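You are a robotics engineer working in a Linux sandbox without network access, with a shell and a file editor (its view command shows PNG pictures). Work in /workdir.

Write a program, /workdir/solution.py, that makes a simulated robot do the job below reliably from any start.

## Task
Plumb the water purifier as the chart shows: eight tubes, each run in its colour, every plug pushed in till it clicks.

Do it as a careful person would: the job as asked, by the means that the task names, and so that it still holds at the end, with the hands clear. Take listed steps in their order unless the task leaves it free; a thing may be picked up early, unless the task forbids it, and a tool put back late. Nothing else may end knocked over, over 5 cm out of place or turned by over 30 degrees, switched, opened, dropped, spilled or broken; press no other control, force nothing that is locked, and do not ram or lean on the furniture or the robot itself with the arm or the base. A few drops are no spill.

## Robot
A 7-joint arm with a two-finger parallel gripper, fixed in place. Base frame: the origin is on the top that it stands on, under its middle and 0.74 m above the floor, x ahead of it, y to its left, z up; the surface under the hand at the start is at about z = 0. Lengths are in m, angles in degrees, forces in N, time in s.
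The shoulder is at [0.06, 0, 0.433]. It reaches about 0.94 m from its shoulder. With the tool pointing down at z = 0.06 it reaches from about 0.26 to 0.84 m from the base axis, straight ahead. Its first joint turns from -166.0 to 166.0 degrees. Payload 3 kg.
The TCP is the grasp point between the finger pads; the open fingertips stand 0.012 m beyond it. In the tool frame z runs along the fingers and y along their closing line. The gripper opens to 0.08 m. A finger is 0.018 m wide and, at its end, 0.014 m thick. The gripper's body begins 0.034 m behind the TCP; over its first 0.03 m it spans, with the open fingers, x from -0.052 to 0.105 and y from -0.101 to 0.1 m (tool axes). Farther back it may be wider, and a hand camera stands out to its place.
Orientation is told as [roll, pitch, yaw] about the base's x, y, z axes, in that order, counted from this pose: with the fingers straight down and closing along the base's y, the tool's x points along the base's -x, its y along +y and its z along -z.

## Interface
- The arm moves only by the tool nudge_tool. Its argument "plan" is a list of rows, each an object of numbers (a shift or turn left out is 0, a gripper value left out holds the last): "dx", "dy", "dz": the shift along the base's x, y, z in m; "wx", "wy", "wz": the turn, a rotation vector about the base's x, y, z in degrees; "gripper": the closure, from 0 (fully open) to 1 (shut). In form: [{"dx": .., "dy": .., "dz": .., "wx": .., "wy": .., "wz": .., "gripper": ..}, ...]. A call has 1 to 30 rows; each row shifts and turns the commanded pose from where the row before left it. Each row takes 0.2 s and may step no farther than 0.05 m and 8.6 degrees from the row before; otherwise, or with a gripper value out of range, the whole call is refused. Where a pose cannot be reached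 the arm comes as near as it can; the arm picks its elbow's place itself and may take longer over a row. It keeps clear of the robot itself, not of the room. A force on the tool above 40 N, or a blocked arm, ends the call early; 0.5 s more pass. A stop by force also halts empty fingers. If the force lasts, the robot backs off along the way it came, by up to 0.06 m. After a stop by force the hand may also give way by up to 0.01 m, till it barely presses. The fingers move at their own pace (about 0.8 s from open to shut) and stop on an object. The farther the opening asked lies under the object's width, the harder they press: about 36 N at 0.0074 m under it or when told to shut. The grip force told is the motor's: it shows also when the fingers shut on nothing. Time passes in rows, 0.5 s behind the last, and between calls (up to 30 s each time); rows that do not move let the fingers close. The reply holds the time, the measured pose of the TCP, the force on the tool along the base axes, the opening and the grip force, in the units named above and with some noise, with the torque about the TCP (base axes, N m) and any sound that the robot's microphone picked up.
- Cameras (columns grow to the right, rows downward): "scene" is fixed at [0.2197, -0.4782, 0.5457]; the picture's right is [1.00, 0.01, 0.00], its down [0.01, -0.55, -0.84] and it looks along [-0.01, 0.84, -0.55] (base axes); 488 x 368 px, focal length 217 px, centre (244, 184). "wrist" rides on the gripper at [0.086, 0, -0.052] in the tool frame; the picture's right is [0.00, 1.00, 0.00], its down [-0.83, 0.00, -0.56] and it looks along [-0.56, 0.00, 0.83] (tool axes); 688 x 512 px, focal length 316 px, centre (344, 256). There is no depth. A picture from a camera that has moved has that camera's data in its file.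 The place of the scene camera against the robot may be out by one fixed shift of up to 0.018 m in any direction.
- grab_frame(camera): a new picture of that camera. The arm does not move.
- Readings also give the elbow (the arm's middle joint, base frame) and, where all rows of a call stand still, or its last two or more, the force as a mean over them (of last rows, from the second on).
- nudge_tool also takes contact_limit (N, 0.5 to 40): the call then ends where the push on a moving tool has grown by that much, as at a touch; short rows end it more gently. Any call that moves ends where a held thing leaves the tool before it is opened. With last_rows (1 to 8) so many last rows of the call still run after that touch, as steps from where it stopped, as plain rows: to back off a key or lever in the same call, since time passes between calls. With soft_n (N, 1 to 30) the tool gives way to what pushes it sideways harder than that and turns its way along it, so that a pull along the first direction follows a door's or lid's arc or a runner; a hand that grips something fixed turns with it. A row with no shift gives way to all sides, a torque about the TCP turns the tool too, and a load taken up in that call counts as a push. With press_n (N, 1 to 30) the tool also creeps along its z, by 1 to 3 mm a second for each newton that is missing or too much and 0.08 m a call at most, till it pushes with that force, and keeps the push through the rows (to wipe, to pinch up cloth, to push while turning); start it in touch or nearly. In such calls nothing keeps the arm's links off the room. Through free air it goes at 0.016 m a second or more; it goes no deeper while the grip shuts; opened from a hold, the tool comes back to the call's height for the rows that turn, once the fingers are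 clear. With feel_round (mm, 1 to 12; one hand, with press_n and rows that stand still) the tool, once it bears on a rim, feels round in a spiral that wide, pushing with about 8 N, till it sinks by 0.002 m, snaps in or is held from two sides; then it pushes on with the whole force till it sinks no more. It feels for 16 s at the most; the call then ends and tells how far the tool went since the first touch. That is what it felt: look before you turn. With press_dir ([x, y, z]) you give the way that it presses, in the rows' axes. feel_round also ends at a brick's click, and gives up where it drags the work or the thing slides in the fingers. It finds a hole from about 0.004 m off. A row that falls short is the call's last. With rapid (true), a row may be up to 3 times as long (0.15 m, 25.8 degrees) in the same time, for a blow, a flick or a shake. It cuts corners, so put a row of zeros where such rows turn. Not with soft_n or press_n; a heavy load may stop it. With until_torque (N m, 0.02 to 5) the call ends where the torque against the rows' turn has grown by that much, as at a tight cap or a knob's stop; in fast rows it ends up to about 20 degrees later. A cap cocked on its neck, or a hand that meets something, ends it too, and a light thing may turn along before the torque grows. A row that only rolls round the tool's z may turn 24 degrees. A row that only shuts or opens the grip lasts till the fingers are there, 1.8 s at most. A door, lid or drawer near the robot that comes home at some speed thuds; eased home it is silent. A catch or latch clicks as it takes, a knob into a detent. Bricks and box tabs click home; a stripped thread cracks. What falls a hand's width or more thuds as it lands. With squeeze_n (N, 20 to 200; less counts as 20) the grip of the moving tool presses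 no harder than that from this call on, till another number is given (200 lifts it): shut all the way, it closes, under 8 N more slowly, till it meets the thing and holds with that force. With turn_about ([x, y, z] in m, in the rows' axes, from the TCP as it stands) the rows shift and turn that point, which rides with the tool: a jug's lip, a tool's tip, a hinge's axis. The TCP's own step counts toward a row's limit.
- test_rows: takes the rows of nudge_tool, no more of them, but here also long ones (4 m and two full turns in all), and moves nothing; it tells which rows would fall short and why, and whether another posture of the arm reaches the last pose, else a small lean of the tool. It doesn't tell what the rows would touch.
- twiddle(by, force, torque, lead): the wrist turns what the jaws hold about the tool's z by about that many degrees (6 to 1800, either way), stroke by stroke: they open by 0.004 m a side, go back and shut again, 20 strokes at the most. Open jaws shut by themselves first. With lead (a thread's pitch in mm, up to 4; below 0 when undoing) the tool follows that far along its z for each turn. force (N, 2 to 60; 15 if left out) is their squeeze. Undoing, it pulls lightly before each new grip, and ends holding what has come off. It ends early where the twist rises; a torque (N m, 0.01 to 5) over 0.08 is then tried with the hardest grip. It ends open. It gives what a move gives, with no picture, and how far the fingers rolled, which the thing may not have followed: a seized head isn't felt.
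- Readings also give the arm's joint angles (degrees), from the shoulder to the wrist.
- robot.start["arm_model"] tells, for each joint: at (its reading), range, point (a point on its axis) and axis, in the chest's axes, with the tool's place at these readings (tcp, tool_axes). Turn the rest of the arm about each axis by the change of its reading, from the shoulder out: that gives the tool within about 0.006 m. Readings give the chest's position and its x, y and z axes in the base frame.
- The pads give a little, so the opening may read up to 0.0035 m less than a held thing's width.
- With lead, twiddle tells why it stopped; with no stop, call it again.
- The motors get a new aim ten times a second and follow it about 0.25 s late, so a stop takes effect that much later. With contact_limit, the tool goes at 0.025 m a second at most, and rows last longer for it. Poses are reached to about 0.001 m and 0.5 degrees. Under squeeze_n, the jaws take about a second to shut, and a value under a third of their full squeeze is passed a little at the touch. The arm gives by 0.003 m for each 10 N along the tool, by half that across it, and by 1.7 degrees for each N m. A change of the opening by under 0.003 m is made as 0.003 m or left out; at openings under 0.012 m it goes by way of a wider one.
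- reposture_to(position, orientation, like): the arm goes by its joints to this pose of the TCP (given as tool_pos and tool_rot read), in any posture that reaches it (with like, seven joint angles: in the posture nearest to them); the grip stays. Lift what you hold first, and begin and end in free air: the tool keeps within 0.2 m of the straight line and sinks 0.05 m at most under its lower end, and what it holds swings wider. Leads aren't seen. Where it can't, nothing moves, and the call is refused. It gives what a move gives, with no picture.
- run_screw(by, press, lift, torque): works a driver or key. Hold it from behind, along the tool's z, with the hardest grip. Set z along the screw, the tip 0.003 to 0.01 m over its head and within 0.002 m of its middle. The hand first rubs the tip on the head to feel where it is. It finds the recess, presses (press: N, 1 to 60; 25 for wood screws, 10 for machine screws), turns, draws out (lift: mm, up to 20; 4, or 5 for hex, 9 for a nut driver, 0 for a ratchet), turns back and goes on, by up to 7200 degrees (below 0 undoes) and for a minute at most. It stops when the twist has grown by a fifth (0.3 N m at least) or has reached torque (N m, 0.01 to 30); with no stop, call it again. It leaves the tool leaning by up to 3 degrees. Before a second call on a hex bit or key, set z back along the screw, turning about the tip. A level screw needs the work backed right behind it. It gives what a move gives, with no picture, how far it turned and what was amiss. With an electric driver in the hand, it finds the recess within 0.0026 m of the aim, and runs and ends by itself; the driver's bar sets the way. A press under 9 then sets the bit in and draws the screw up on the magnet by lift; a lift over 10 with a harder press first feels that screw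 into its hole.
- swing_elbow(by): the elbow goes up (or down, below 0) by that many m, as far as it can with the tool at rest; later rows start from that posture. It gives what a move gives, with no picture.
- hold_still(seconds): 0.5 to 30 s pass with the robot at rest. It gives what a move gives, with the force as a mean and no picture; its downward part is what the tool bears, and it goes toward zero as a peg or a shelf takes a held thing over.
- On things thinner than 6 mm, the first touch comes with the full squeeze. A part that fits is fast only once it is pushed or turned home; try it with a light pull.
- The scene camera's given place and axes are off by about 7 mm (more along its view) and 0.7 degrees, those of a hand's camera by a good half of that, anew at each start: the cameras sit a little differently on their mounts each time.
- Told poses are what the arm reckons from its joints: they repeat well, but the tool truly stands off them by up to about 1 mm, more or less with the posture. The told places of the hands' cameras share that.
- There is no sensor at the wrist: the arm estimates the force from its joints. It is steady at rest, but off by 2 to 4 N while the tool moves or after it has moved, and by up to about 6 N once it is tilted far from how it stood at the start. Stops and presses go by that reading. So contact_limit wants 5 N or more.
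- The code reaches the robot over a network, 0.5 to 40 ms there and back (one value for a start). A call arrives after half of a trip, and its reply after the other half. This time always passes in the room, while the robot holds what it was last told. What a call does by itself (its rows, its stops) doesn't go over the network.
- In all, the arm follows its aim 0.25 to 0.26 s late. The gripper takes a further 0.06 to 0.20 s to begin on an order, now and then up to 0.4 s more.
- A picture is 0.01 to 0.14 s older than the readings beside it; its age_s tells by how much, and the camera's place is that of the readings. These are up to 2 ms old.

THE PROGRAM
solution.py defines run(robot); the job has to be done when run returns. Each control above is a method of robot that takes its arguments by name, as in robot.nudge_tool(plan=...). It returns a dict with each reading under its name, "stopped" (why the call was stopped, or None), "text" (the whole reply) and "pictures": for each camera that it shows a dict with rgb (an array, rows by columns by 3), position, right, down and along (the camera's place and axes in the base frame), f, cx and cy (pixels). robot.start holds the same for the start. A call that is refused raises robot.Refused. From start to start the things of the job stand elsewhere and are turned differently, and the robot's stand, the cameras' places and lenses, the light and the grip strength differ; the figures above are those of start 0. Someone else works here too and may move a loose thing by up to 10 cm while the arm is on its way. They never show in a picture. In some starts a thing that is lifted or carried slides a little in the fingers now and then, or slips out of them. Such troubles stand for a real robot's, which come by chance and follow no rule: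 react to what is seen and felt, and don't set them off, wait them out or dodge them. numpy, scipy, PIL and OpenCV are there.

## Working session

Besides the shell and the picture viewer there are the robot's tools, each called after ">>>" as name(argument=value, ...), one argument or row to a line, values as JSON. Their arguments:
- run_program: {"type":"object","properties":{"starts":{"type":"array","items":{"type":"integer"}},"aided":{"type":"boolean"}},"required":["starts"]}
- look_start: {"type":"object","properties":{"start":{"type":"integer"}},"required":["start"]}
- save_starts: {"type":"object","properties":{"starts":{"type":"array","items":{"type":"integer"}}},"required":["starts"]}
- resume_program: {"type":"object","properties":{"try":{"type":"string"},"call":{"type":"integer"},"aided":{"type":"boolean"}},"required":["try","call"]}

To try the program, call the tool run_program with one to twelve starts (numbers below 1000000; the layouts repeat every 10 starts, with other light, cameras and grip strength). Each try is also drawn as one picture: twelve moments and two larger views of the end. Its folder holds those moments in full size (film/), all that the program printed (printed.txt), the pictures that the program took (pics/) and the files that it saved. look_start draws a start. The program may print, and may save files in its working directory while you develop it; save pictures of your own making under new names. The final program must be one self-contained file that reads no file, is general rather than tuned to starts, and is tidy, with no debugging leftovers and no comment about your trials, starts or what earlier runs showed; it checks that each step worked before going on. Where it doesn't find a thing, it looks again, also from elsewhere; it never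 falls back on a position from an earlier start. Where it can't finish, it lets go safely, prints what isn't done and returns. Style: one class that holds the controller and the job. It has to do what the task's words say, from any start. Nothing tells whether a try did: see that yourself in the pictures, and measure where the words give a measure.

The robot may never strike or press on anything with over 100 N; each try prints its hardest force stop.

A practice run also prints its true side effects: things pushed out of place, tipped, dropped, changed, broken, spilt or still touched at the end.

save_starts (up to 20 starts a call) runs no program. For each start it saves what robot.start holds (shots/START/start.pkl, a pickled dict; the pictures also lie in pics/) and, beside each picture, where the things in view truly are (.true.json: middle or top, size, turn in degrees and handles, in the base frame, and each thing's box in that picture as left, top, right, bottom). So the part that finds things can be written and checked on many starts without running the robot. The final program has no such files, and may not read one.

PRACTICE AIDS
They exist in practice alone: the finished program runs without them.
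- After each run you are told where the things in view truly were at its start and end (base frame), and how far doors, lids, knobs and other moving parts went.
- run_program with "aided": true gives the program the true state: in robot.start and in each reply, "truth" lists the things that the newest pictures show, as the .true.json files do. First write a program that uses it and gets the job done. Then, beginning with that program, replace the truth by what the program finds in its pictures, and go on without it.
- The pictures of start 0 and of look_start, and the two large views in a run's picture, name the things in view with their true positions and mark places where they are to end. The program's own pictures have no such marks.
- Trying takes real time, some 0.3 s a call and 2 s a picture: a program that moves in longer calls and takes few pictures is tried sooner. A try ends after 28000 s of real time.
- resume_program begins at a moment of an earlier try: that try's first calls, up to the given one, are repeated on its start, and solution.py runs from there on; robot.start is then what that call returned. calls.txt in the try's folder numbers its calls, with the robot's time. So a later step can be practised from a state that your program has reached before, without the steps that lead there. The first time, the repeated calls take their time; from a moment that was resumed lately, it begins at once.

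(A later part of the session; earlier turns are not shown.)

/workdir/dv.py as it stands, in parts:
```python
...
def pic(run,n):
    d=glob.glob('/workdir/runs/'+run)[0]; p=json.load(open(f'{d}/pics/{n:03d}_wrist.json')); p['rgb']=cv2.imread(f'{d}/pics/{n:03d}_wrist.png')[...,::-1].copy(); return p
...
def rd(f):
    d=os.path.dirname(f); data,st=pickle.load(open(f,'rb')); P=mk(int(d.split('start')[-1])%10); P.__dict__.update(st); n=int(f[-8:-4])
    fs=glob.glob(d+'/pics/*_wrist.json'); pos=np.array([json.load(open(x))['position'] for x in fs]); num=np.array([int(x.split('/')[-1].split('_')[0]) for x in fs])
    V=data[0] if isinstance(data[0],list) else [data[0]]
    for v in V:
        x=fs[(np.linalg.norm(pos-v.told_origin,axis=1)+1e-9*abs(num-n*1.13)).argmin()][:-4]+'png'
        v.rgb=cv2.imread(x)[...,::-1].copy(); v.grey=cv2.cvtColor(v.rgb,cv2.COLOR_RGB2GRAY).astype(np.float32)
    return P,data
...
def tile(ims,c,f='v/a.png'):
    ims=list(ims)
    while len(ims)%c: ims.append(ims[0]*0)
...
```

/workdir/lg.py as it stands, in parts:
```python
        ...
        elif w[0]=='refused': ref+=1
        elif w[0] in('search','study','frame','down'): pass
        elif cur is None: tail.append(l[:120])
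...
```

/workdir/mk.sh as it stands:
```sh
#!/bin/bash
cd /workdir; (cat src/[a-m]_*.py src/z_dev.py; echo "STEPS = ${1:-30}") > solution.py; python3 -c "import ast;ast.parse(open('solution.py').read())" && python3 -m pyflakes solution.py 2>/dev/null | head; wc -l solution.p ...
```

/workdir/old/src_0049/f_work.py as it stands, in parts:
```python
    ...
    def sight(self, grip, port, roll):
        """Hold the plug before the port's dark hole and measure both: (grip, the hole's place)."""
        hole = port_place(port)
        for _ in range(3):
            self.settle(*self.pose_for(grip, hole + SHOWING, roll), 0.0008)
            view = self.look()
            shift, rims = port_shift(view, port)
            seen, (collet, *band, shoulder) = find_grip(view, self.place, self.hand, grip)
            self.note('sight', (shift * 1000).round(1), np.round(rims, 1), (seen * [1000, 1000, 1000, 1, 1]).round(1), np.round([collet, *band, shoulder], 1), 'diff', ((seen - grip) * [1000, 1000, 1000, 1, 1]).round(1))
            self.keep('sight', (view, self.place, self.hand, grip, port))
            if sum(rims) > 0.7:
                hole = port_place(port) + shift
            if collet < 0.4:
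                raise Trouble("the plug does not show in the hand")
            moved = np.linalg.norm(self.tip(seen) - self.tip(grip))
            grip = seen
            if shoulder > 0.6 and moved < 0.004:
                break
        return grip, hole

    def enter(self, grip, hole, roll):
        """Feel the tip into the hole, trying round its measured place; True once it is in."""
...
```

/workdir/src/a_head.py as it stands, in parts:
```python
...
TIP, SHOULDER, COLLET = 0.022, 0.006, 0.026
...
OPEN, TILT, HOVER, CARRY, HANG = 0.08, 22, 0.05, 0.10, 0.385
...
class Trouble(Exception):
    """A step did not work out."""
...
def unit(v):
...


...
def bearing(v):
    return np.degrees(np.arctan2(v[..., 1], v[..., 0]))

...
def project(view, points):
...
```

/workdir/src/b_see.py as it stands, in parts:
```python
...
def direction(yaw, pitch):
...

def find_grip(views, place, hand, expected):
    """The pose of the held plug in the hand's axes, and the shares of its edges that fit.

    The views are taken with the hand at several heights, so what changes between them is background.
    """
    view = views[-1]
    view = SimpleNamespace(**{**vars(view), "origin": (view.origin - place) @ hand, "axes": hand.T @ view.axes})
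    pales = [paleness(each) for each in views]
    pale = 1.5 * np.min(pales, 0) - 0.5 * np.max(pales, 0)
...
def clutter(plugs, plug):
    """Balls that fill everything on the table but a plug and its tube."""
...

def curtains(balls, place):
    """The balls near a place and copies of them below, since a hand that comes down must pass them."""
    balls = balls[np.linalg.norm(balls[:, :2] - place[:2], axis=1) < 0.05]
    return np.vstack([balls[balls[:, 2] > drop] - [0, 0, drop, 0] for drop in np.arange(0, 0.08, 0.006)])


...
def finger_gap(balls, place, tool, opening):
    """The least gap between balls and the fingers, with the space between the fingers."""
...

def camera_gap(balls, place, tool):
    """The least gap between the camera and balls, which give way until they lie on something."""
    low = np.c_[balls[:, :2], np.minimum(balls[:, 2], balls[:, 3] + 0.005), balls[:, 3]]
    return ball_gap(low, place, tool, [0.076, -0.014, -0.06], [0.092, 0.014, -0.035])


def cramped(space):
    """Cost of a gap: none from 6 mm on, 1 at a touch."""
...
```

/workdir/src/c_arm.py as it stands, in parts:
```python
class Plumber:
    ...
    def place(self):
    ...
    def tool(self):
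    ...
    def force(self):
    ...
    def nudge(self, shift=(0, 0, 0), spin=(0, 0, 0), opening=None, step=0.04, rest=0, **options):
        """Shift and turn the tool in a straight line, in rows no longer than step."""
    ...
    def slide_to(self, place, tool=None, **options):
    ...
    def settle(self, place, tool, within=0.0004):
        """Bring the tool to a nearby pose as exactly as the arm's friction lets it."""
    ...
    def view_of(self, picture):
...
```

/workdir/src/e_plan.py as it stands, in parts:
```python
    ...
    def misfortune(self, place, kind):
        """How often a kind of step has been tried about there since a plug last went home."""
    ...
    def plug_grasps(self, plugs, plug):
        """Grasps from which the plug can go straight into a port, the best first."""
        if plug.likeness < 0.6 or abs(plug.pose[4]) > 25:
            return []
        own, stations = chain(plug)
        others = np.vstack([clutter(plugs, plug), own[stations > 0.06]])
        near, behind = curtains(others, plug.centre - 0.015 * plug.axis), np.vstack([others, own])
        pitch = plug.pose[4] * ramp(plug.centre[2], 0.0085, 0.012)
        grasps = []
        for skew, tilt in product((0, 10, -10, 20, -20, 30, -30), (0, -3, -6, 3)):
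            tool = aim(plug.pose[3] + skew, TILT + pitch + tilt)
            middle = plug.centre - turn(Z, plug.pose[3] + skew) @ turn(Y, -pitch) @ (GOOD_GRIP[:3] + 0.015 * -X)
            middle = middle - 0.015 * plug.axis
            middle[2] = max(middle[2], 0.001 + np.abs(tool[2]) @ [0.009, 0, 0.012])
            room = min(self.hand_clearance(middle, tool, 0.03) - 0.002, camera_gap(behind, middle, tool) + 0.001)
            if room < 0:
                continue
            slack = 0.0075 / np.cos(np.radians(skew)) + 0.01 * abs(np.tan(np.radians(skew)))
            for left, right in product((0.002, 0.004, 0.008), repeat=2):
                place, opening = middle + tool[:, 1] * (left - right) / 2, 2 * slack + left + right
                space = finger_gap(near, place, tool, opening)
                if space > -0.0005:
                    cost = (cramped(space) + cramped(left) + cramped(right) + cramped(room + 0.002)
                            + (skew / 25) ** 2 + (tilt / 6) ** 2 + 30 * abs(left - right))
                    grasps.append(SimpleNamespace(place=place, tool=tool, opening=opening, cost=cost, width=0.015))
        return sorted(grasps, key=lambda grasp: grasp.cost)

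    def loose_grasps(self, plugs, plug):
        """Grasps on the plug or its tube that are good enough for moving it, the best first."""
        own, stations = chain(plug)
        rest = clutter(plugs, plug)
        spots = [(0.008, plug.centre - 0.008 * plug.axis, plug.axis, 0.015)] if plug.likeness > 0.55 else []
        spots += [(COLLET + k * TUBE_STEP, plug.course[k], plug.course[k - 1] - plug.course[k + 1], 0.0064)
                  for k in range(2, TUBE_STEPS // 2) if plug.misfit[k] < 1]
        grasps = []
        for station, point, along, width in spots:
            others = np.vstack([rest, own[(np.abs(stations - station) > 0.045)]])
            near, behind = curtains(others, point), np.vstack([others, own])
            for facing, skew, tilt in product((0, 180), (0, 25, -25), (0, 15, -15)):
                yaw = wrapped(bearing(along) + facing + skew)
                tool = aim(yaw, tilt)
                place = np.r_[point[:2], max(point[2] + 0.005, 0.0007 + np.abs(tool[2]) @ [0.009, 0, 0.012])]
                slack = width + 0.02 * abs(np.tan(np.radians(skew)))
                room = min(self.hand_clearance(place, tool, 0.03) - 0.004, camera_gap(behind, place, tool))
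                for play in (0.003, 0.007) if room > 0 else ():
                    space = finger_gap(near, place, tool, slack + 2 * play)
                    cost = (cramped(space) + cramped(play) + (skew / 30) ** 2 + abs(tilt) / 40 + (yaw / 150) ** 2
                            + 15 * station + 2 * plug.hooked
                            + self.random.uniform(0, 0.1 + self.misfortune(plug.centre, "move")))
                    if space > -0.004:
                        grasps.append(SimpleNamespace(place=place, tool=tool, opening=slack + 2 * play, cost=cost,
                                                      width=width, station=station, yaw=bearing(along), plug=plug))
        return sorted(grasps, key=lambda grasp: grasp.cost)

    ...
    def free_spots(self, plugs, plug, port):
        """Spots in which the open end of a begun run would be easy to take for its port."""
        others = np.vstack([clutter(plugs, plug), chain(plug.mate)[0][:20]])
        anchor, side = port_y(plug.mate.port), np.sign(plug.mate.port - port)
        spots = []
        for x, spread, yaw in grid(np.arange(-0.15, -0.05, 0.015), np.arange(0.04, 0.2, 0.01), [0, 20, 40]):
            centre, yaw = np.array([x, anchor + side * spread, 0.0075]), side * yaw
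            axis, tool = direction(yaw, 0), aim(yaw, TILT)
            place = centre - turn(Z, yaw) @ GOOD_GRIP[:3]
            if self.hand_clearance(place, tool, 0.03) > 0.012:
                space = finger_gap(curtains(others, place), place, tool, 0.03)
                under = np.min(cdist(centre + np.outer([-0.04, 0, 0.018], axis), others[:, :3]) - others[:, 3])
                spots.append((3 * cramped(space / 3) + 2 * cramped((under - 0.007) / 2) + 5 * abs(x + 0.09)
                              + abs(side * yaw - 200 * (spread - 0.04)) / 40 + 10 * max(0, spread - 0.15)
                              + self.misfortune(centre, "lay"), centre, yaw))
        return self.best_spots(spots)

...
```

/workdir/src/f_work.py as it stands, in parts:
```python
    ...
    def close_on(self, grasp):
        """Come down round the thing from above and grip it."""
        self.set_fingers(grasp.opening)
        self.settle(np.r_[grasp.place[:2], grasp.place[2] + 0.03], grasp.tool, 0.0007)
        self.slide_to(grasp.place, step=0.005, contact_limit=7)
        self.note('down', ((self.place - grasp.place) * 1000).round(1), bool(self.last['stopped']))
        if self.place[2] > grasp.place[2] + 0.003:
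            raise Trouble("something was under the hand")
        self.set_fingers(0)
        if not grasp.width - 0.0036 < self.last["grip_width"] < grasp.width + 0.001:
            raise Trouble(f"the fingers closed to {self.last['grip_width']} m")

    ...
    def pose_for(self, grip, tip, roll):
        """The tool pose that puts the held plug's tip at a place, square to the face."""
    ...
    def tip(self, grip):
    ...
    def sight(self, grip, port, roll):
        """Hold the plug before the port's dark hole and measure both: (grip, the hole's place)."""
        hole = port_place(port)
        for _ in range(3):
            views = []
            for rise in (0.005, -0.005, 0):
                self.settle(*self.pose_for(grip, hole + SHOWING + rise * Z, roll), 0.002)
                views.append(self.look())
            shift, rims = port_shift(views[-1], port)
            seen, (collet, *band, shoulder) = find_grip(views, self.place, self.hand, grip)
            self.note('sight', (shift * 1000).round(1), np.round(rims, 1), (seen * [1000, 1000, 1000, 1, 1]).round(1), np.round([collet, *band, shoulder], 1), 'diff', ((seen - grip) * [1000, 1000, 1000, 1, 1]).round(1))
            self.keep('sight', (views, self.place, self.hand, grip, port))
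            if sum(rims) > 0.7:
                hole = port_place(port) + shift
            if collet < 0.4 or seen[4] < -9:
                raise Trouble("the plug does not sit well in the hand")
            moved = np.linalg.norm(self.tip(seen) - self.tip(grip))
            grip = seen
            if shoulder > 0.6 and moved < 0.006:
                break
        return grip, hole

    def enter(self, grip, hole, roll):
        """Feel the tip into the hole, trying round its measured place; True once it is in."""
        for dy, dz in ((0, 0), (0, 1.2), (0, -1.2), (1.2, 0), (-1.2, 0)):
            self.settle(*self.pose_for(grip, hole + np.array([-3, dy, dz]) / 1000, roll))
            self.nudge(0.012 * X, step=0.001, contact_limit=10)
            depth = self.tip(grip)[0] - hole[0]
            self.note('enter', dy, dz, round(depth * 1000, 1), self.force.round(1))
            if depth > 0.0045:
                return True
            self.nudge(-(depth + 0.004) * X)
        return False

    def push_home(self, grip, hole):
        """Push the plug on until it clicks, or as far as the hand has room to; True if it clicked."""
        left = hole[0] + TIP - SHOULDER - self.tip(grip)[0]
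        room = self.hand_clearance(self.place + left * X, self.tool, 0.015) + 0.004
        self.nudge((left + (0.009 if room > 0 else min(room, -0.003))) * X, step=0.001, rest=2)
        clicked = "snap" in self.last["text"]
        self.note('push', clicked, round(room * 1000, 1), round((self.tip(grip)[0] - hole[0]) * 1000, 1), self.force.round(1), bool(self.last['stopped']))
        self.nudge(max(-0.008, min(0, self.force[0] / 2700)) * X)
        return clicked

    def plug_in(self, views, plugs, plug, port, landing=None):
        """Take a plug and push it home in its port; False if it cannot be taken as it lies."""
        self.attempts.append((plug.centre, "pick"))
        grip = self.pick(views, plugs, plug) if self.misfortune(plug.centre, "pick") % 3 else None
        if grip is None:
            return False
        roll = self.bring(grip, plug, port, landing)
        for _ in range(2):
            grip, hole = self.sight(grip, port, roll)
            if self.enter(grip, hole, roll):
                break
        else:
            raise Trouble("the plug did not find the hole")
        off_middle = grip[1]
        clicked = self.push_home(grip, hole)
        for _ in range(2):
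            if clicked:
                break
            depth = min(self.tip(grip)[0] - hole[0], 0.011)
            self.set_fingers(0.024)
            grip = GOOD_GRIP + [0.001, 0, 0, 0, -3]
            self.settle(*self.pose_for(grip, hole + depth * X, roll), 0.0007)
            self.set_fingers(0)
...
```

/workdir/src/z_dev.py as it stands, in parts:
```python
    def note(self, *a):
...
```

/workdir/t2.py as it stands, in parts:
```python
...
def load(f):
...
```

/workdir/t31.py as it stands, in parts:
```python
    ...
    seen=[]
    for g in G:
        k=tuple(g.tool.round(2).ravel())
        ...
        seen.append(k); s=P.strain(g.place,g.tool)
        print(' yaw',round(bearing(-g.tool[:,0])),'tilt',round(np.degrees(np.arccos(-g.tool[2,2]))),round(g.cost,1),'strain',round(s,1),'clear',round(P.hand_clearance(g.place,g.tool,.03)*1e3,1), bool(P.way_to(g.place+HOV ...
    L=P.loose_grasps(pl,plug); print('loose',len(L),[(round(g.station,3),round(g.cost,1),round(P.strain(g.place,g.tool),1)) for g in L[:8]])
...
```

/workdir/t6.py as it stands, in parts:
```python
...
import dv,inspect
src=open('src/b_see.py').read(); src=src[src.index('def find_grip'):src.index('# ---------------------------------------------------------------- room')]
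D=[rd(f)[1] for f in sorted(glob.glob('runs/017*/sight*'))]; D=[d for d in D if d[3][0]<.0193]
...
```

```bash
cd /workdir && python3 - <<'EOF'
def sub(f, a, b):
    s = open(f).read(); assert s.count(a) == 1, (f, a, s.count(a)); open(f, 'w').write(s.replace(a, b))
B, E, F = 'src/b_see.py', 'src/e_plan.py', 'src/f_work.py'
sub(B, '''def curtains(balls, place):
    """The balls near a place and copies of them below, since a hand that comes down must pass them."""
    balls = balls[np.linalg.norm(balls[:, :2] - place[:2], axis=1) < 0.05]
    return np.vstack([balls[balls[:, 2] > drop] - [0, 0, drop, 0] for drop in np.arange(0, 0.08, 0.006)])
''', '''def obstacles(balls, place):
    """What fingers that come down on a place must pass: the firm balls near it, and those of raised tubes.

    Each ball stands for the whole column below it.
    """
    balls = balls[np.linalg.norm(balls[:, :2] - place[:2], axis=1) < 0.06]
    raised = (balls[:, 3] < 0.0035) & (balls[:, 2] > max(place[2], 0.0075) + 0.017)
    return [np.vstack([part[part[:, 2] > drop] - [0, 0, drop, 0] for drop in np.arange(0, 0.08, 0.006)])
            for part in (balls[~raised], balls[raised])]
''')
sub(B, '''def camera_gap(balls''', '''def finger_room(firm, raised, place, tool, opening):
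    """The gap round the fingers, and how far aside they must come down in order to push raised tubes away."""
    gaps = {}
    for aside in (0, 0.008, -0.008, 0.016, -0.016):
        gaps[aside] = finger_gap(raised, place + aside * tool[:, 1], tool, opening)
        if gaps[aside] > 0.002:
            break
    aside = max(gaps, key=gaps.get)
    return min(gaps[aside], finger_gap(firm, place, tool, opening)), aside


def camera_gap(balls''')
sub(B, '''def find_grip(views''', '''def pitched(grip, pitch):
    """The grip with the plug's collet in the same place and its axis at another pitch."""
    return np.r_[grip[:3] + COLLET * (direction(grip[3], pitch) - direction(*grip[3:])), grip[3], pitch]


def find_grip(views''')
sub(E, "near, behind = curtains(others, plug.centre - 0.015 * plug.axis)", "near, behind = obstacles(others, plug.centre - 0.015 * plug.axis)")
sub(E, '''                space = finger_gap(near, place, tool, opening)
                if space > -0.0005:
                    cost = (cramped(space) + cramped(left) + cramped(right) + cramped(room + 0.002)
                            + (skew / 25) ** 2 + (tilt / 6) ** 2 + 30 * abs(left - right))
                    grasps.append(SimpleNamespace(place=place, tool=tool, opening=opening, cost=cost, width=0.015))
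''', '''                space, aside = finger_room(*near, place, tool, opening)
                if space > -0.0005:
                    cost = (cramped(space) + cramped(left) + cramped(right) + cramped(room + 0.002)
                            + (skew / 25) ** 2 + (tilt / 6) ** 2 + 30 * abs(left - right) + 60 * abs(aside))
                    grasps.append(SimpleNamespace(place=place, tool=tool, opening=opening, aside=aside, cost=cost,
                                                  width=0.015))
''')
sub(E, '''        rest = clutter(plugs, plug)
''', '''        rest, failures = clutter(plugs, plug), self.misfortune(plug.centre, "move")
''')
sub(E, "near, behind = curtains(others, point)", "near, behind = obstacles(others, point)")
sub(E, '''                    space = finger_gap(near, place, tool, slack + 2 * play)
                    cost = (cramped(space) + cramped(play) + (skew / 30) ** 2 + abs(tilt) / 40 + (yaw / 150) ** 2
                            + 15 * station + 2 * plug.hooked
                            + self.random.uniform(0, 0.1 + self.misfortune(plug.centre, "move")))
                    if space > -0.004:
                        grasps.append(SimpleNamespace(place=place, tool=tool, opening=slack + 2 * play, cost=cost,
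                                                      width=width, station=station, yaw=bearing(along), plug=plug))
''', '''                    opening = slack + 2 * play
                    space, aside = finger_room(*near, place, tool, opening)
                    cost = (cramped(space) + cramped(play) + (skew / 30) ** 2 + abs(tilt) / 40 + (yaw / 150) ** 2
                            + 15 * station + 60 * abs(aside) + 2 * plug.hooked + self.random.uniform(0, 0.1 + failures))
                    if space > -0.004 - 0.002 * failures:
                        grasps.append(SimpleNamespace(place=place, tool=tool, opening=opening, aside=aside, cost=cost,
                                                      width=width, station=station, yaw=bearing(along), plug=plug))
''')
sub(E, "space = finger_gap(curtains(others, place), place, tool, 0.03)", "space = finger_gap(np.vstack(obstacles(others, place)), place, tool, 0.03)")
sub(F, '''        self.settle(np.r_[grasp.place[:2], grasp.place[2] + 0.03], grasp.tool, 0.0007)
''', '''        if grasp.aside:
            self.slide_to(grasp.place + grasp.aside * grasp.tool[:, 1] + HOVER * Z, grasp.tool)
            self.nudge((0.016 - HOVER) * Z, step=0.005, contact_limit=7)
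        self.settle(grasp.place + (0.016 if grasp.aside else 0.03) * Z, grasp.tool, 0.0007)
''')
sub(F, "self.note('down', ((self.place - grasp.place) * 1000).round(1), bool(self.last['stopped']))", "self.note('down', ((self.place - grasp.place) * 1000).round(1), bool(self.last['stopped']), 'aside', grasp.aside)")
sub(F, '''            if collet < 0.4 or seen[4] < -9:
                raise Trouble("the plug does not sit well in the hand")
            moved = np.linalg.norm(self.tip(seen) - self.tip(grip))
            grip = seen
            if shoulder > 0.6 and moved < 0.006:
                break
''', '''            if collet < 0.4:
                raise Trouble("the plug does not sit well in the hand")
            if band[1] < 0.55:
                seen = pitched(seen, np.clip(seen[4], -8, -4))
            moved = np.linalg.norm(self.tip(seen) - self.tip(grip))
            grip = seen
            if moved < 0.006:
                break
''')
sub(F, '''        """Feel the tip into the hole, trying round its measured place; True once it is in."""
        for dy, dz in ((0, 0), (0, 1.2), (0, -1.2), (1.2, 0), (-1.2, 0)):
            self.settle(*self.pose_for(grip, hole + np.array([-3, dy, dz]) / 1000, roll))
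            self.nudge(0.012 * X, step=0.001, contact_limit=10)
            depth = self.tip(grip)[0] - hole[0]
            self.note('enter', dy, dz, round(depth * 1000, 1), self.force.round(1))
            if depth > 0.0045:
                return True
            self.nudge(-(depth + 0.004) * X)
        return False
''', '''        """Feel the tip into the hole, trying round its measured place; the grip that got it in, or None.

        A plug that droops hides its front from the camera, so it may droop more than was measured.
        """
        droops = np.arange(grip[4], -13.5, -1.5) if grip[4] < -3 else grip[4] - np.array([0, 1.5])
        for dy, pitch in [*product([0], droops), (0, grip[4] + 1.5), (0.0012, grip[4]), (-0.0012, grip[4])]:
            guess = pitched(grip, pitch)
            self.settle(*self.pose_for(guess, hole + [-0.003, dy, 0], roll))
            self.nudge(0.012 * X, step=0.001, contact_limit=10)
            depth = self.tip(guess)[0] - hole[0]
            self.note('enter', dy, round(pitch, 1), round(depth * 1000, 1), self.force.round(1))
            if depth > 0.0045:
                return guess
            self.nudge(-(depth + 0.004) * X)
        return None
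''')
sub(F, "self.nudge((left + (0.009 if room > 0 else min(room, -0.003))) * X, step=0.001, rest=2)", "self.nudge(max(0, left + (0.009 if room > 0 else min(room, -0.003))) * X, step=0.001, rest=2)")
sub(F, '''            if self.enter(grip, hole, roll):
                break
        else:
            raise Trouble("the plug did not find the hole")
        off_middle = grip[1]
''', '''            entered = self.enter(grip, hole, roll)
            if entered is not None:
                break
        else:
            raise Trouble("the plug did not find the hole")
        grip, off_middle = entered, entered[1]
''')
EOF
sed -i "s/print(' yaw',round/print(' aside',g.aside,'yaw',round/; s/for g in G:/for g in G[:6]:/" t31.py; time python3 t31.py 036_start103:696 036_start103:729 036_start101:303 | cut -c1-260; cat mkx.py src/z_exp.py
```

```text
036_start103:696 [-0.066 -0.128  0.007 40.687  0.832] 9 147.91158319417016 base at [-0.4   -0.31   0.001] [ 57.2  61.  -55.7  82.2  66.2  83.1  33.7] [-0.11   0.365  0.21 ]
99 [np.float64(1.1), np.float64(1.2), np.float64(1.2), np.float64(1.3), np.float64(1.3)]
 aside 0.016 yaw 31 tilt 22 1.1 strain 0.5 clear 7.5 True
 aside 0.008 yaw 31 tilt 19 1.3 strain 0.1 clear 7.0 True
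loose 39 [(0.008, np.float64(1.8), np.float64(0.0)), (0.008, np.float64(2.0), np.float64(0.0)), (0.044, np.float64(2.3), np.float64(0.0)), (0.044, np.float64(2.5), np.float64(0.0)), (0.044, np.float64(2.7), np.float64(0.0)), (0.044, np.float64(3.0), np.float64
spots [(np.float64(0.05000000000000064), array([-0.09 , -0.114,  0.007]), np.float64(20.0)), (np.float64(0.15000000000000013), array([-0.12 , -0.124,  0.007]), np.float64(20.0)), (np.float64(0.5000000000000002), array([-0.09 , -0.124,  0.007]), np.float64(0.0)
036_start103:729 [-0.042 -0.132  0.008 32.89   0.955] 9 147.73247198718667 base at [-0.4   -0.31   0.001] [ 54.8  62.8 -54.4  76.9  65.9  84.   36.2] [-0.11   0.382  0.209]
108 [np.float64(1.4), np.float64(1.4), np.float64(1.6), np.float64(1.6), np.float64(1.7)]
 aside 0.016 yaw 23 tilt 22 1.4 strain 0.2 clear 7.2 True
 aside 0.016 yaw 23 tilt 19 1.6 strain 0.0 clear 6.1 True
loose 20 [(0.008, np.float64(2.3), np.float64(0.0)), (0.044, np.float64(2.7), np.float64(0.0)), (0.008, np.float64(2.8), np.float64(0.0)), (0.044, np.float64(3.5), np.float64(0.0)), (0.053, np.float64(3.6), np.float64(0.0)), (0.044, np.float64(3.8), np.float64
spots [(np.float64(0.15000000000000013), array([-0.12 , -0.124,  0.007]), np.float64(20.0)), (np.float64(0.6000000000000002), array([-0.12 , -0.134,  0.007]), np.float64(0.0)), (np.float64(0.75), array([-0.15 , -0.134,  0.007]), np.float64(0.0)), (np.float64(0
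036_start101:303 [-0.063 -0.188  0.008 29.241 -0.568] 11 146.69042936307312 base at [-0.399 -0.31   0.002] [ 97.6  65.6 -52.5  69.   66.3  84.6  41.1] [-0.11   0.372  0.21 ]
141 [np.float64(1.3), np.float64(1.3), np.float64(1.4), np.float64(1.4), np.float64(1.5)]
 aside 0.016 yaw 29 tilt 22 1.3 strain 1.0 clear 19.4 True
 aside 0.016 yaw 19 tilt 22 1.4 strain 1.5 clear 23.3 True
 aside 0.016 yaw 29 tilt 19 1.5 strain 0.3 clear 19.5 True
loose 8 [(0.008, np.float64(1.6), np.float64(0.0)), (0.008, np.float64(1.8), np.float64(0.0)), (0.008, np.float64(2.0), np.float64(0.0)), (0.008, np.float64(2.1), np.float64(0.0)), (0.008, np.float64(2.5), np.float64(0.0)), (0.008, np.float64(2.5), np.float64(
spots [(np.float64(0.35000000000000003), array([-0.06 , -0.152,  0.007]), np.float64(20.0)), (np.float64(0.5000000000000006), array([-0.09 , -0.152,  0.007]), np.float64(40.0)), (np.float64(0.7), array([-0.06 , -0.162,  0.007]), np.float64(0.0)), (np.float64(0
# mkx.py RUN CALL STEPS [exp.py]: build a solution that goes on from a saved survey
import sys,glob,pickle,base64,os
from dv import *
run,call,steps=sys.argv[1:4]
f=min(glob.glob(f'/workdir/runs/{run}/survey_*.pkl'),key=lambda f:abs(int(f[-8:-4])-int(call)))
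_,st=pickle.load(open(f,'rb')); st.pop('last'); start=pickle.load(open(f"/workdir/shots/{int(run.split('start')[-1])%10}/start.pkl",'rb'))
start={k:start[k] for k in ('arm_model','chest position','chest axes')}
src=''.join(open(x).read() for x in sorted(glob.glob('/workdir/src/[a-m]_*.py')))+open('/workdir/src/z_dev.py').read()
src+=f'''
STEPS={steps}
import pickle,base64
ST,START=pickle.loads(base64.b64decode({base64.b64encode(pickle.dumps((st,start)))!r}))
def resume(P): P.plumb()
{open(sys.argv[4]).read() if len(sys.argv)>4 else ''}
def run(robot):
    import time
    np.set_printoptions(precision=3, suppress=True, linewidth=200)
    C=Counter(robot); C.start=START; C.n={int(f[-8:-4])}; P=Plumber(C); P.__dict__.update(ST); P.last=C.hold_still(seconds=.5)
    try: resume(P)
    except Exception:
        import traceback; traceback.print_exc(file=LOG); LOG.flush(); print('CRASH')
    print('END', len(P.plugged), P.last['t'], round(time.process_time()))
'''
open('/workdir/solution.py','w').write(src); print(f)

def run(robot):
    import pickle
    np.set_printoptions(precision=3, suppress=True, linewidth=200)
    P = Plumber(robot); P.axes = turn(Z, 45); P.origin = P.axes @ [0.4, -0.39, 0]; P.side = -1
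    home = P.place, P.tool, P.joints; out = []; rng = np.random.default_rng(1)
    while len(out) < 220:
        p = rng.uniform([-.17, .1, .05], [-.05, .42, .22]); R = aim(rng.uniform(-40, 60), rng.uniform(-25, 25))
        if P.hand_clearance(p, R, .08) < .03: continue
        q, c = P.solve(p, R, P.joints + rng.normal(size=(12, 7)) * 15, 30)
        ok = np.nonzero(c < 6)[0]
        if not len(ok) or np.linalg.norm(p - P.place) > .15: continue
        k = rng.choice(ok); q0 = P.joints; p0 = P.place
        if P.strays(q[k]) > .05: continue
        r = P.reposture(p, R, q[k]); out.append((r, q0, q[k], p0, p, R, P.joints))
    pickle.dump(out, open('rep.pkl', 'wb')); print(sum(o[0] for o in out))
real	0m3.850s
user	0m3.954s
sys	0m0.090s
```

```bash
cd /workdir && python3 - <<'EOF'
def sub(f, a, b):
    s = open(f).read(); assert s.count(a) == 1, (f, a, s.count(a)); open(f, 'w').write(s.replace(a, b))
B, E, F = 'src/b_see.py', 'src/e_plan.py', 'src/f_work.py'
sub(B, '''        if gaps[aside] > 0.002:
            break
    aside = max(gaps, key=gaps.get)
''', '''        if gaps[aside] > 0.004:
            break
    aside = min(gaps, key=lambda aside: cramped(gaps[aside]) + 40 * abs(aside))
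''')
sub(E, "30 * abs(left - right) + 60 * abs(aside)", "30 * abs(left - right) + 40 * abs(aside)")
sub(E, "15 * station + 60 * abs(aside)", "15 * station + 40 * abs(aside)")
sub('lg.py', "elif w[0] in('search','study','frame','down'): pass", "elif w[0]=='down': float(w[-1]) and cur.append('A'+w[-1][-2:])\n        elif w[0] in('search','study','frame'): pass")
EOF
./mk.sh 45
```

```text
1709 solution.py
```

>>> run_program(
  starts=[113,116,111,123],
)

```text
start 113: the program ran to its end; ended at 2183 s after 1431 calls; force stops 0; side effects: none; picture: runs/037_start113/film.png
truly, at the start (base frame, m): red tube middle [0.419, 0.211, 0.004]; stem plug middle [0.527, 0.153, 0.008], turned -129.0 degrees; stem plug middle [0.497, 0.116, 0.008], turned -129.0 degrees; yellow tube middle [0.567, 0.271, 0.009]; stem plug middle [0.688, 0.269, 0.007], turned -97.0 degrees; stem plug middle [0.686, 0.254, 0.008], turned -90.0 degrees; yellow tube middle [0.409, 0.114, 0.004]; stem plug middle [0.507, 0.041, 0.008], turned -138.0 degrees; stem plug middle [0.472, 0.009, 0.008], turned -138.0 degrees; yellow tube middle [0.272, -0.01, 0.004]; stem plug middle [0.362, -0.094, 0.008], turned -144.0 degrees; stem plug middle [0.323, -0.122, 0.008], turned -144.0 degrees; black tube middle [0.339, 0.034, 0.004]; stem plug middle [0.446, -0.025, 0.008], turned -130.0 degrees; stem plug middle [0.415, -0.062, 0.008], turned -130.0 degrees; blue tube middle [0.557, 0.287, 0.009]
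truly, at the end (base frame, m): red tube middle [0.634, 0.244, 0.023]; yellow tube middle [0.572, 0.171, 0.024]; black tube middle [0.381, -0.013, 0.024]; stem plug middle [0.413, -0.144, 0.04], turned -135.0 degrees; blue tube middle [0.301, -0.1, 0.026]; stem plug middle [0.311, -0.246, 0.04], turned 44.0 degrees; stem plug middle [0.446, -0.11, 0.04], turned 46.0 degrees; blue tube middle [0.213, -0.182, 0.022]; stem plug middle [0.345, -0.212, 0.04], turned -135.0 degrees; stem plug middle [0.243, -0.314, 0.04], turned -135.0 degrees; blue tube middle [0.246, -0.148, 0.023]; stem plug middle [0.379, -0.178, 0.04], turned -134.0 degrees; stem plug middle [0.277, -0.28, 0.04], turned -135.0 degrees
END 16 2183.0 263

start 116: the program ran to its end; ended at 1944 s after 1303 calls; force stops 1, the hardest at 40 N; side effects: none; picture: runs/037_start116/film.png
truly, at the start (base frame, m): red tube middle [0.483, 0.146, 0.005]; stem plug middle [0.596, 0.091, 0.007], turned -125.0 degrees; stem plug middle [0.563, 0.061, 0.007], turned -123.0 degrees; yellow tube middle [0.623, 0.329, 0.004]; stem plug middle [0.712, 0.245, 0.008], turned -144.0 degrees; stem plug middle [0.673, 0.217, 0.008], turned -144.0 degrees; yellow tube middle [0.352, 0.036, 0.006]; stem plug middle [0.465, 0.023, 0.012], turned 93.0 degrees; stem plug middle [0.466, -0.001, 0.01], turned 63.0 degrees; yellow tube middle [0.38, -0.145, 0.083]; stem plug middle [0.306, -0.083, 0.015], turned 63.0 degrees; black tube middle [0.297, -0.033, 0.007]; stem plug middle [0.414, -0.052, 0.008], turned 87.0 degrees; stem plug middle [0.404, -0.083, 0.01], turned 58.0 degrees; blue tube middle [0.456, 0.233, 0.004]; stem plug middle [0.579, 0.23, 0.008], turned -102.0 degrees
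truly, at the end (base frame, m): stem plug middle [0.481, -0.076, 0.04], turned 45.0 degrees; black tube middle [0.381, -0.013, 0.023]; stem plug middle [0.413, -0.144, 0.04], turned -135.0 degrees; blue tube middle [0.246, -0.148, 0.023]; stem plug middle [0.379, -0.178, 0.04], turned -134.0 degrees; stem plug middle [0.277, -0.28, 0.04], turned -135.0 degrees; blue tube middle [0.213, -0.182, 0.022]; stem plug middle [0.345, -0.212, 0.04], turned -135.0 degrees; stem plug middle [0.243, -0.314, 0.04], turned -135.0 degrees; blue tube middle [0.3, -0.101, 0.024]; stem plug middle [0.447, -0.11, 0.04], turned -135.0 degrees; stem plug middle [0.311, -0.246, 0.04], turned -135.0 degrees
END 16 1944.1 234

start 111: the program ran to its end; ended at 2398 s after 1553 calls; force stops 1, the hardest at 40 N; side effects: none; picture: runs/037_start111/film.png
truly, at the start (base frame, m): red tube middle [0.232, 0.42, 0.004]; stem plug middle [0.33, 0.487, 0.008], turned -67.0 degrees; stem plug middle [0.344, 0.466, 0.008], turned -59.0 degrees; yellow tube middle [0.199, 0.514, 0.011]; stem plug middle [0.221, 0.629, 0.008], turned 176.0 degrees; stem plug middle [0.263, 0.614, 0.016], turned 141.0 degrees; yellow tube middle [0.183, 0.346, 0.006]; stem plug middle [0.286, 0.405, 0.008], turned 124.0 degrees; stem plug middle [0.3, 0.324, 0.01], turned 76.0 degrees; yellow tube middle [0.133, 0.214, 0.004]; stem plug middle [0.248, 0.253, 0.008], turned -82.0 degrees; stem plug middle [0.255, 0.211, 0.008], turned -82.0 degrees; black tube middle [0.195, 0.268, 0.005]; stem plug middle [0.317, 0.289, 0.008], turned -96.0 degrees; stem plug middle [0.312, 0.241, 0.008], turned -95.0 degrees; blue tube middle [0.165, 0.589, 0.006]
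truly, at the end (base frame, m): red tube middle [0.275, 0.619, 0.028]; stem plug middle [0.394, 0.67, 0.04], turned -90.0 degrees; stem plug middle [0.394, 0.574, 0.04], turned -90.0 degrees; yellow tube middle [0.284, 0.526, 0.034]; stem plug middle [0.394, 0.43, 0.04], turned 90.0 degrees; stem plug middle [0.394, 0.622, 0.04], turned 90.0 degrees; yellow tube middle [0.288, 0.374, 0.045]; stem plug middle [0.394, 0.286, 0.04], turned 89.0 degrees; stem plug middle [0.394, 0.478, 0.04], turned 89.0 degrees; yellow tube middle [0.279, 0.455, 0.022]; stem plug middle [0.394, 0.526, 0.04], turned -90.0 degrees; stem plug middle [0.394, 0.382, 0.04], turned -90.0 degrees; black tube middle [0.279, 0.256, 0.024]; stem plug middle [0.394, 0.334, 0.04], turned -89.0 degrees; stem plug middle [0.394, 0.19, 0.04], turned -90.0 degrees; blue tube middle [0.284, 0.143, 0.025]
END 16 2398.3 308

start 123: the program ran to its end; ended at 1928 s after 1283 calls; force stops 0; side effects: none; picture: runs/037_start123/film.png
truly, at the start (base frame, m): red tube middle [0.419, 0.211, 0.004]; stem plug middle [0.527, 0.153, 0.008], turned -129.0 degrees; stem plug middle [0.497, 0.116, 0.008], turned -129.0 degrees; yellow tube middle [0.567, 0.271, 0.009]; stem plug middle [0.688, 0.269, 0.007], turned -97.0 degrees; stem plug middle [0.686, 0.254, 0.008], turned -90.0 degrees; yellow tube middle [0.409, 0.114, 0.004]; stem plug middle [0.507, 0.041, 0.008], turned -138.0 degrees; stem plug middle [0.472, 0.009, 0.008], turned -138.0 degrees; yellow tube middle [0.272, -0.01, 0.004]; stem plug middle [0.362, -0.094, 0.008], turned -144.0 degrees; stem plug middle [0.323, -0.122, 0.008], turned -144.0 degrees; black tube middle [0.339, 0.034, 0.004]; stem plug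 middle [0.446, -0.025, 0.008], turned -130.0 degrees; stem plug middle [0.415, -0.062, 0.008], turned -130.0 degrees; blue tube middle [0.557, 0.287, 0.009]
truly, at the end (base frame, m): red tube middle [0.634, 0.244, 0.022]; yellow tube middle [0.518, 0.124, 0.022]; stem plug middle [0.65, 0.094, 0.04], turned -135.0 degrees; stem plug middle [0.549, -0.008, 0.04], turned -135.0 degrees; yellow tube middle [0.47, 0.069, 0.023]; stem plug middle [0.616, 0.06, 0.04], turned -135.0 degrees; stem plug middle [0.481, -0.076, 0.04], turned -135.0 degrees; yellow tube middle [0.572, 0.171, 0.024]; stem plug middle [0.583, 0.026, 0.04], turned -136.0 degrees; black tube middle [0.382, -0.012, 0.025]; stem plug middle [0.514, -0.042, 0.04], turned -134.0 degrees; stem plug middle [0.413, -0.144, 0.04], turned -135.0 degrees; blue tube middle [0.3, -0.1, 0.027]; stem plug middle [0.311, -0.246, 0.04], turned 45.0 degrees; stem plug middle [0.446, -0.11, 0.04], turned 46.0 degrees; blue tube middle [0.213, -0.182, 0.022]
END 16 1928.2 230
```

```bash
cd /workdir; python3 lg.py '037*' 0:99 x | cut -c1-170; ls runs/037_start113 | grep -v pkl; ls runs/037_start113/film; cat start0/*.txt 2>/dev/null | head; ls start0 start0/pics
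```

```text
##### 037_start111 steps 26 refused 0
46 blu-15 PARK blu -72,-249,7,-29° st8 g0.6 to -70,360 0.5 0.38 1
blu-15 blu=12 222 blu-14 @-69,361,8,3° H S20,-10,4 e no(-2.8,11.1,-8.9) OK
302 blu=11 @-66,-189,8,30° g0.96/0/22 A16 L S22,-9,0 e OK
358 blu-13 PARK yel -178,318,8,85° st8 g1.3 to -100,360 0.3 0.38 1
408 blu-13 PARK bla -88,-69,8,-6° st8 g0.2 to -100,-480 2.3 0.38 1
462 blu-13 PARK yel -152,-57,8,8° st8 g0.2 to -290,455 3.2 0.28 1
521 blu-13 @-66,255,9,29° H |T it slipped out of the fingers
556 blu-13 @-52,251,9,31° H S21,-8,4 e no(-1.8,12.3,-6.1) OK
630 blu=9 @-73,-127,8,39° g0.54/0/22 A08 L S22,-9,0 e OK
bla-10 764 bla=7 @-45,-16,8,27° L S20,-7,2 e no(-0.5,12.5,-8.4) OK
825 yel-8 PARK red -56,155,8,31° st44 g0.7 to -70,310 0.4 0.36 1
yel-8 yel=4 1006 yel-3 @-290,451,8,-8° L S17,-7,-0 e no(-0.5,9.3,-11.4) OK
yel=6 1123 yel-5 PARK red -69,310,8,2° st8 g0.2 to -100,-480 2.5 0.38 1
yel-5 yel=1 1314 red-2 @-99,-475,10,12° |T the port is out of reach
1349 red-2 @-100,-474,9,10° |T the port is out of reach
1383 red-2 PARK red -100,-474,11,13° st8 g0.2 to -100,350 0.1 0.38 1
red-2 red=0 
##### 037_start113 steps 24 refused 0
40 blu-15 PARK blu -141,-214,8,-16° st8 g0.5 to -290,445 1 0.38 1
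blu-15 blu=12 blu-11 blu=14 349 blu-13 PARK yel -95,353,10,43° st107 g1.7 to -70,360 0.3 0.32 1
395 blu-13 PARK yel -79,-121,9,-9° st8 g0.2 to -70,-405 0.3 0.38 1
447 blu-13 PARK blu -37,283,10,10° st8 g1.3 to -70,295 0.3 0.38 1
490 blu-13 PARK blu -81,256,8,-34° st8 g1.4 to -100,295 0.4 0.38 1
537 blu-13 PARK blu -101,295,9,0° st8 g0.2 to -270,295 0.8 0.38 1
591 blu-13 @-291,194,9,-24° H S19,-8,3 e no(-1.7,11.2,-7.1) OK
672 blu=9 @-71,-129,8,42° g0.81/-10/22 A16 L S21,-9,2 e OK
722 bla-10 @-64,-60,8,5° g1.77/0/22 A16 L S18,-8,0 x e OK
bla=7 820 yel-8 PARK red -136,171,8,5° st8 g0.2 to -270,335 0.5 0.38 1
875 yel-8 @-73,30,8,-3° PARK yel -70,78,8,-3° st8 g0.2 to -100,145 0.1 0.38 1
yel-8 yel=4 yel-6 yel=3 yel-5 1251 yel=1 @-94,270,8,44° L S18,-9,0 e no(-0.0,10.3,-8.1) OK
red-2 red=0 
##### 037_start116 steps 22 refused 0
37 blu-15 PARK blu -104,-237,8,-42° st44 g1.1 to -70,-425 0.2 0.36 1
blu-15 blu=12 199 blu-11 c9 PARK bla -77,-63,12,52° st44 g1.0 to -290,0 0.6 0.36 1
265 blu-11 @-79,-426,26,-8° |T the plug is not where it was
blu-11 blu=14 419 blu-13 PARK yel -124,-146,17,-169° st8 g0.3 to -70,420 0.4 0.38 1
482 blu-13 PARK yel -87,34,11,48° st107 g1.8 to -100,210 0.6 0.32 1
blu-13 604 blu=9 @-56,-143,8,24° g1.32/-10/22 A16 L S20,-6,9 e no(-10.4,8.1,-2.9) OK
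661 bla-10 @-292,1,9,4° L S18,-8,1 x e OK
bla=7 776 yel-8 PARK red -43,174,8,8° st8 g0.5 to -70,-405 0.5 0.38 1
833 yel-8 @-102,207,9,-2° H S19,-7,8 e no(-8.6,8.6,-4.6) OK
yel=4 945 yel-6 c2 @-77,318,9,-11° H S19,-9,0 e OK
yel=3 yel-5 yel=1 1174 red-2 @-89,-494,8,-24° H S20,-7,3 e no(-0.7,12.6,-8.1) OK
red=0 
##### 037_start123 steps 21 refused 0
51 blu-15 PARK blu -140,-214,8,-16° st8 g0.6 to -270,455 1 0.38 1
115 blu-15 @-62,-377,9,24° H S18,-7,6 e no(-8.6,7.5,-2.3) OK
blu=12 238 blu-11 @-268,456,8,-6° h0.34 S18,-8,1 e no(-0.8,11.7,-9.6) OK
blu=14 373 blu-13 PARK yel -95,353,9,45° st116 g1.9 to -70,360 0.3 0.32 1
419 blu-13 PARK yel -79,-120,8,-9° st8 g0.2 to -70,-405 0.3 0.38 1
469 blu-13 PARK blu -32,221,8,-18° st134 g2.1 to -70,295 0.3 0.31 1
512 blu-13 @-68,232,9,-2° H S19,-7,2 e no(-1.8,11.7,-9.6) OK
584 blu=9 @-66,-129,8,42° g0.87/-10/22 A16 L S20,-8,0 e OK
636 bla-10 @-63,-59,8,5° g1.84/0/22 A16 L S21,-9,1 e OK
bla=7 732 yel-8 PARK red -135,171,9,4° st8 g0.1 to -290,335 0.5 0.38 1
786 yel-8 @-73,30,8,-3° g2.17/0/22 A16 L S19,-8,-0 e OK
yel=4 yel-6 yel=3 1010 yel-5 @-91,-507,8,-27° H S20,-8,4 e no(-3.2,11.7,-8.7) OK
yel=1 red-2 1221 red=0 @-69,392,8,41° L S18,-6,7 e no(-9.0,8.6,-1.9) no(5.7,11.7,-27.9) OK

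calls.txt
film
film.png
log.txt
pics
printed.txt
solution.py
trace.txt
00_0s.png
01_65s.png
02_114s.png
03_211s.png
04_330s.png
05_510s.png
06_734s.png
07_905s.png
08_1115s.png
09_1444s.png
10_1778s.png
11_2183s.png
start0:
pics

start0/pics:
000_scene.json
000_scene.png
000_wrist.json
000_wrist.png
```

View /workdir/runs/037_start111/film.png

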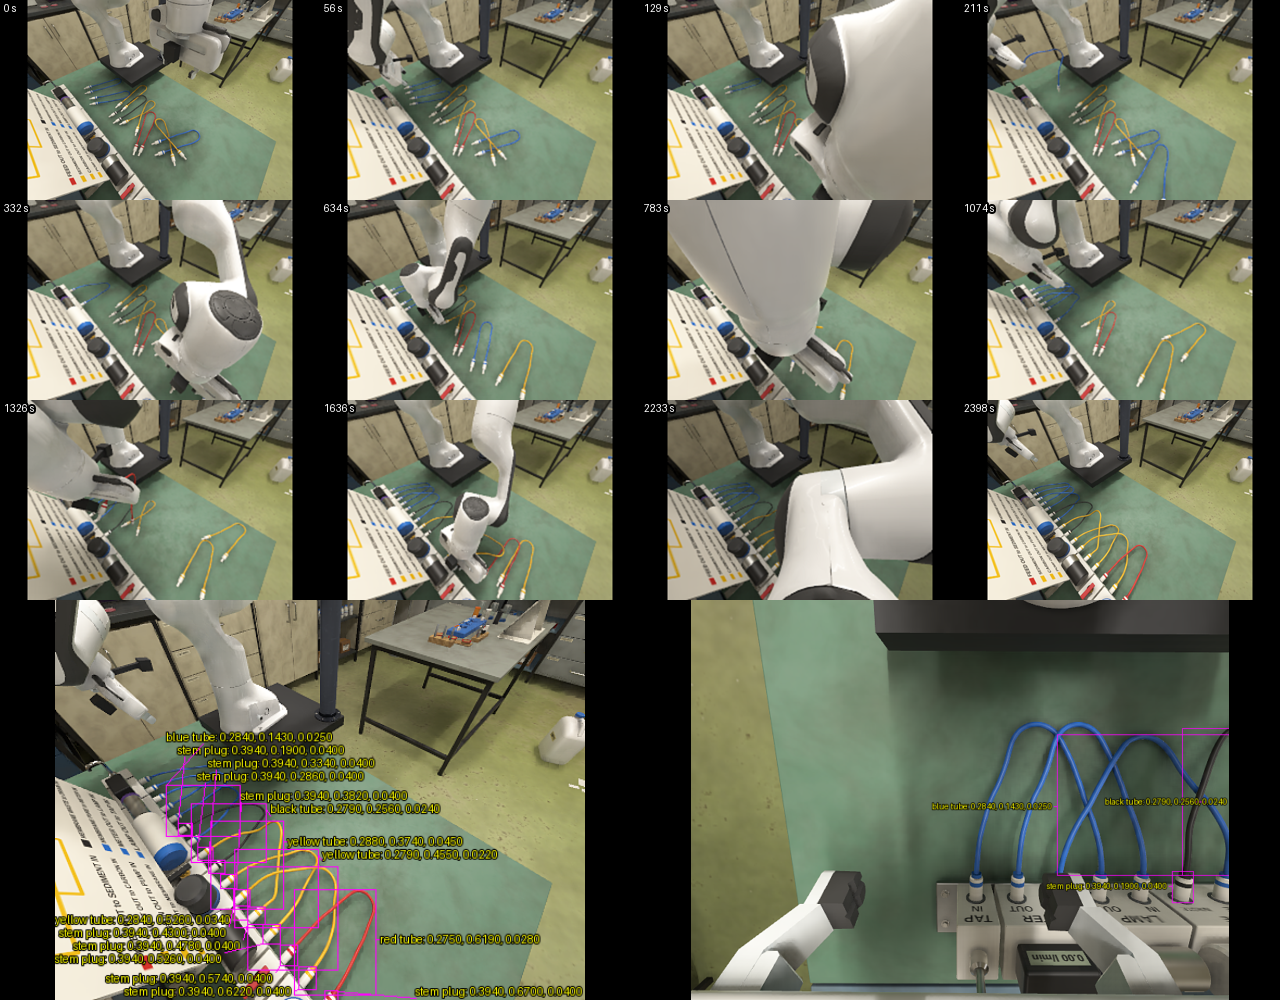

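```bash
cd /workdir && cat > t35.py <<'EOF'
# rectified label strip and chart for each layout
from dv import *
ims=[]
for s in range(100,110):
    d=f'runs/036_start{s}'; f=sorted(glob.glob(d+'/survey_*.pkl'))[0]; P,(V,pl)=rd(f)
    W=[P.view_of(pic(d[5:],int(x.split('/')[-1].split('_')[0]))) for x in sorted(glob.glob(d+'/pics/*_wrist.json'),key=lambda x:int(x.split('/')[-1].split('_')[0]))[:14]]
    k=1900; ys=np.arange(.39,-.39,-1/k); zs=np.arange(.082,.05,-1/k)
    G=np.stack([np.zeros((len(zs),len(ys))),*np.meshgrid(ys,zs)],-1)
    best=np.zeros(G.shape[:2]); im=np.zeros(G.shape[:2]+(3,),np.uint8)
    for v in W:
        uv=project(v,G).astype(np.float32); r=G-v.origin; q=r[...,0]/np.linalg.norm(r,axis=-1)**3
        ok=(uv[...,0]>0)&(uv[...,0]<687)&(uv[...,1]>0)&(uv[...,1]<(np.where(abs(uv[...,0]-344)<110,500,360)))
        m=ok&(q>best); best[m]=q[m]; im[m]=cv2.remap(v.rgb[...,::-1].copy(),uv[...,0],uv[...,1],1)[m]
    ims.append(im)
tile(ims,1)
EOF
python3 t35.py
```

```text
(no output)
```

View /workdir/v/a.png

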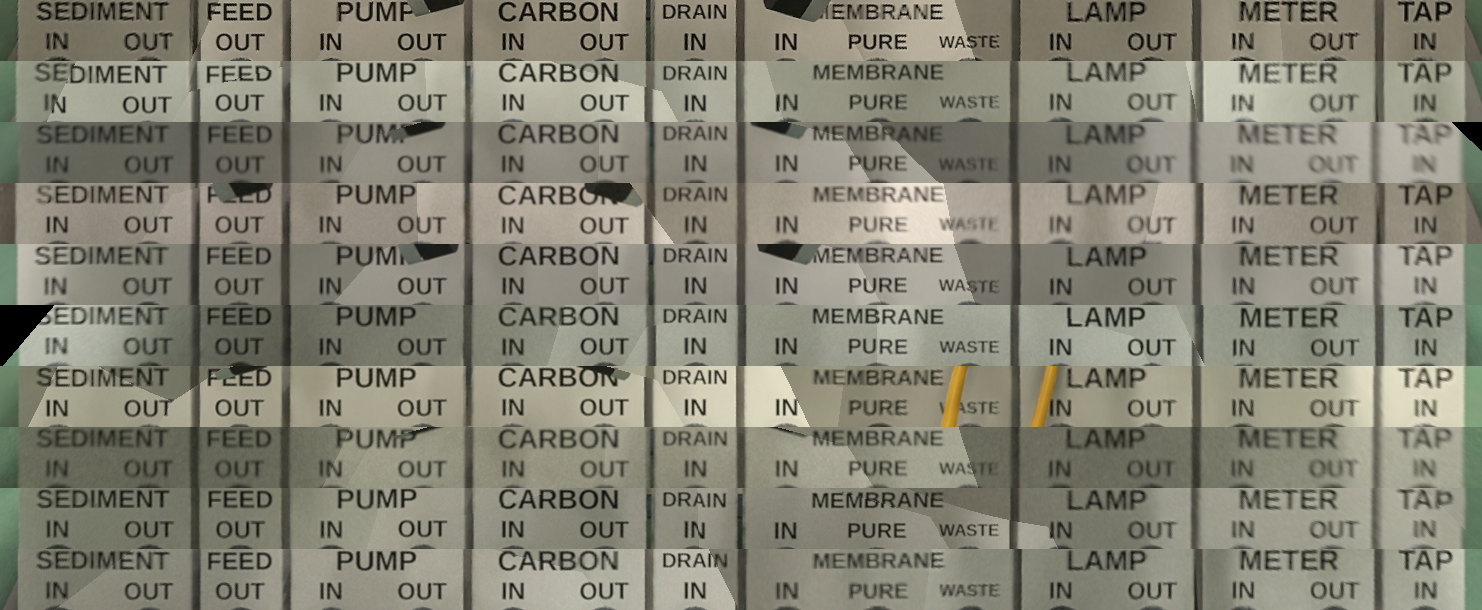

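```bash
cd /workdir && cat > t36.py <<'EOF'
from dv import *
ims=[]
for s in range(10):
    d=f'runs/036_start10{s}'; f=sorted(glob.glob(d+'/survey_*.pkl'))[0]; P,(V,pl)=rd(f); P.mount=np.zeros(6)
    W=[]
    for j in glob.glob(f'shots/*{s}/start.pkl'):
        W+=[P.view_of(p) for p in pickle.load(open(j,'rb'))['pictures'].values()]
    W+=[P.view_of(pic(d[5:],int(x.split('/')[-1].split('_')[0]))) for x in sorted(glob.glob(d+'/pics/*_wrist.json'),key=lambda x:int(x.split('/')[-1].split('_')[0]))[:14]]
    k=900; ys=np.arange(.36,-.36,-1/k); zs=np.arange(.42,.13,-1/k)
    yy,zz=np.meshgrid(ys,zs); G=np.stack([0.06+0.43*(zz-.13),yy,zz],-1); n=unit(np.array([1,0,-.43]))
    best=np.zeros(G.shape[:2]); im=np.zeros(G.shape[:2]+(3,),np.uint8)
    for v in W:
        uv=project(v,G).astype(np.float32); r=G-v.origin; q=v.focal**2*(r@n)/np.linalg.norm(r,axis=-1)**3; h,w=v.grey.shape
        ok=(uv[...,0]>0)&(uv[...,0]<w-1)&(uv[...,1]>0)&(uv[...,1]<(h-1 if w<600 else np.where(abs(uv[...,0]-344)<110,500,360)))&(r@v.axes[:,2]>.02)
        m=ok&(q>best); best[m]=q[m]; im[m]=cv2.remap(v.rgb[...,::-1].copy(),uv[...,0],uv[...,1],1)[m]
    ims.append(im)
tile(ims,2)
EOF
python3 t36.py; ls shots
```

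```text
0
1
2
29
3
30
31
32
33
34
35
36
37
38
39
4
41
43
45
46
49
5
52
55
59
6
69
7
8
9
```

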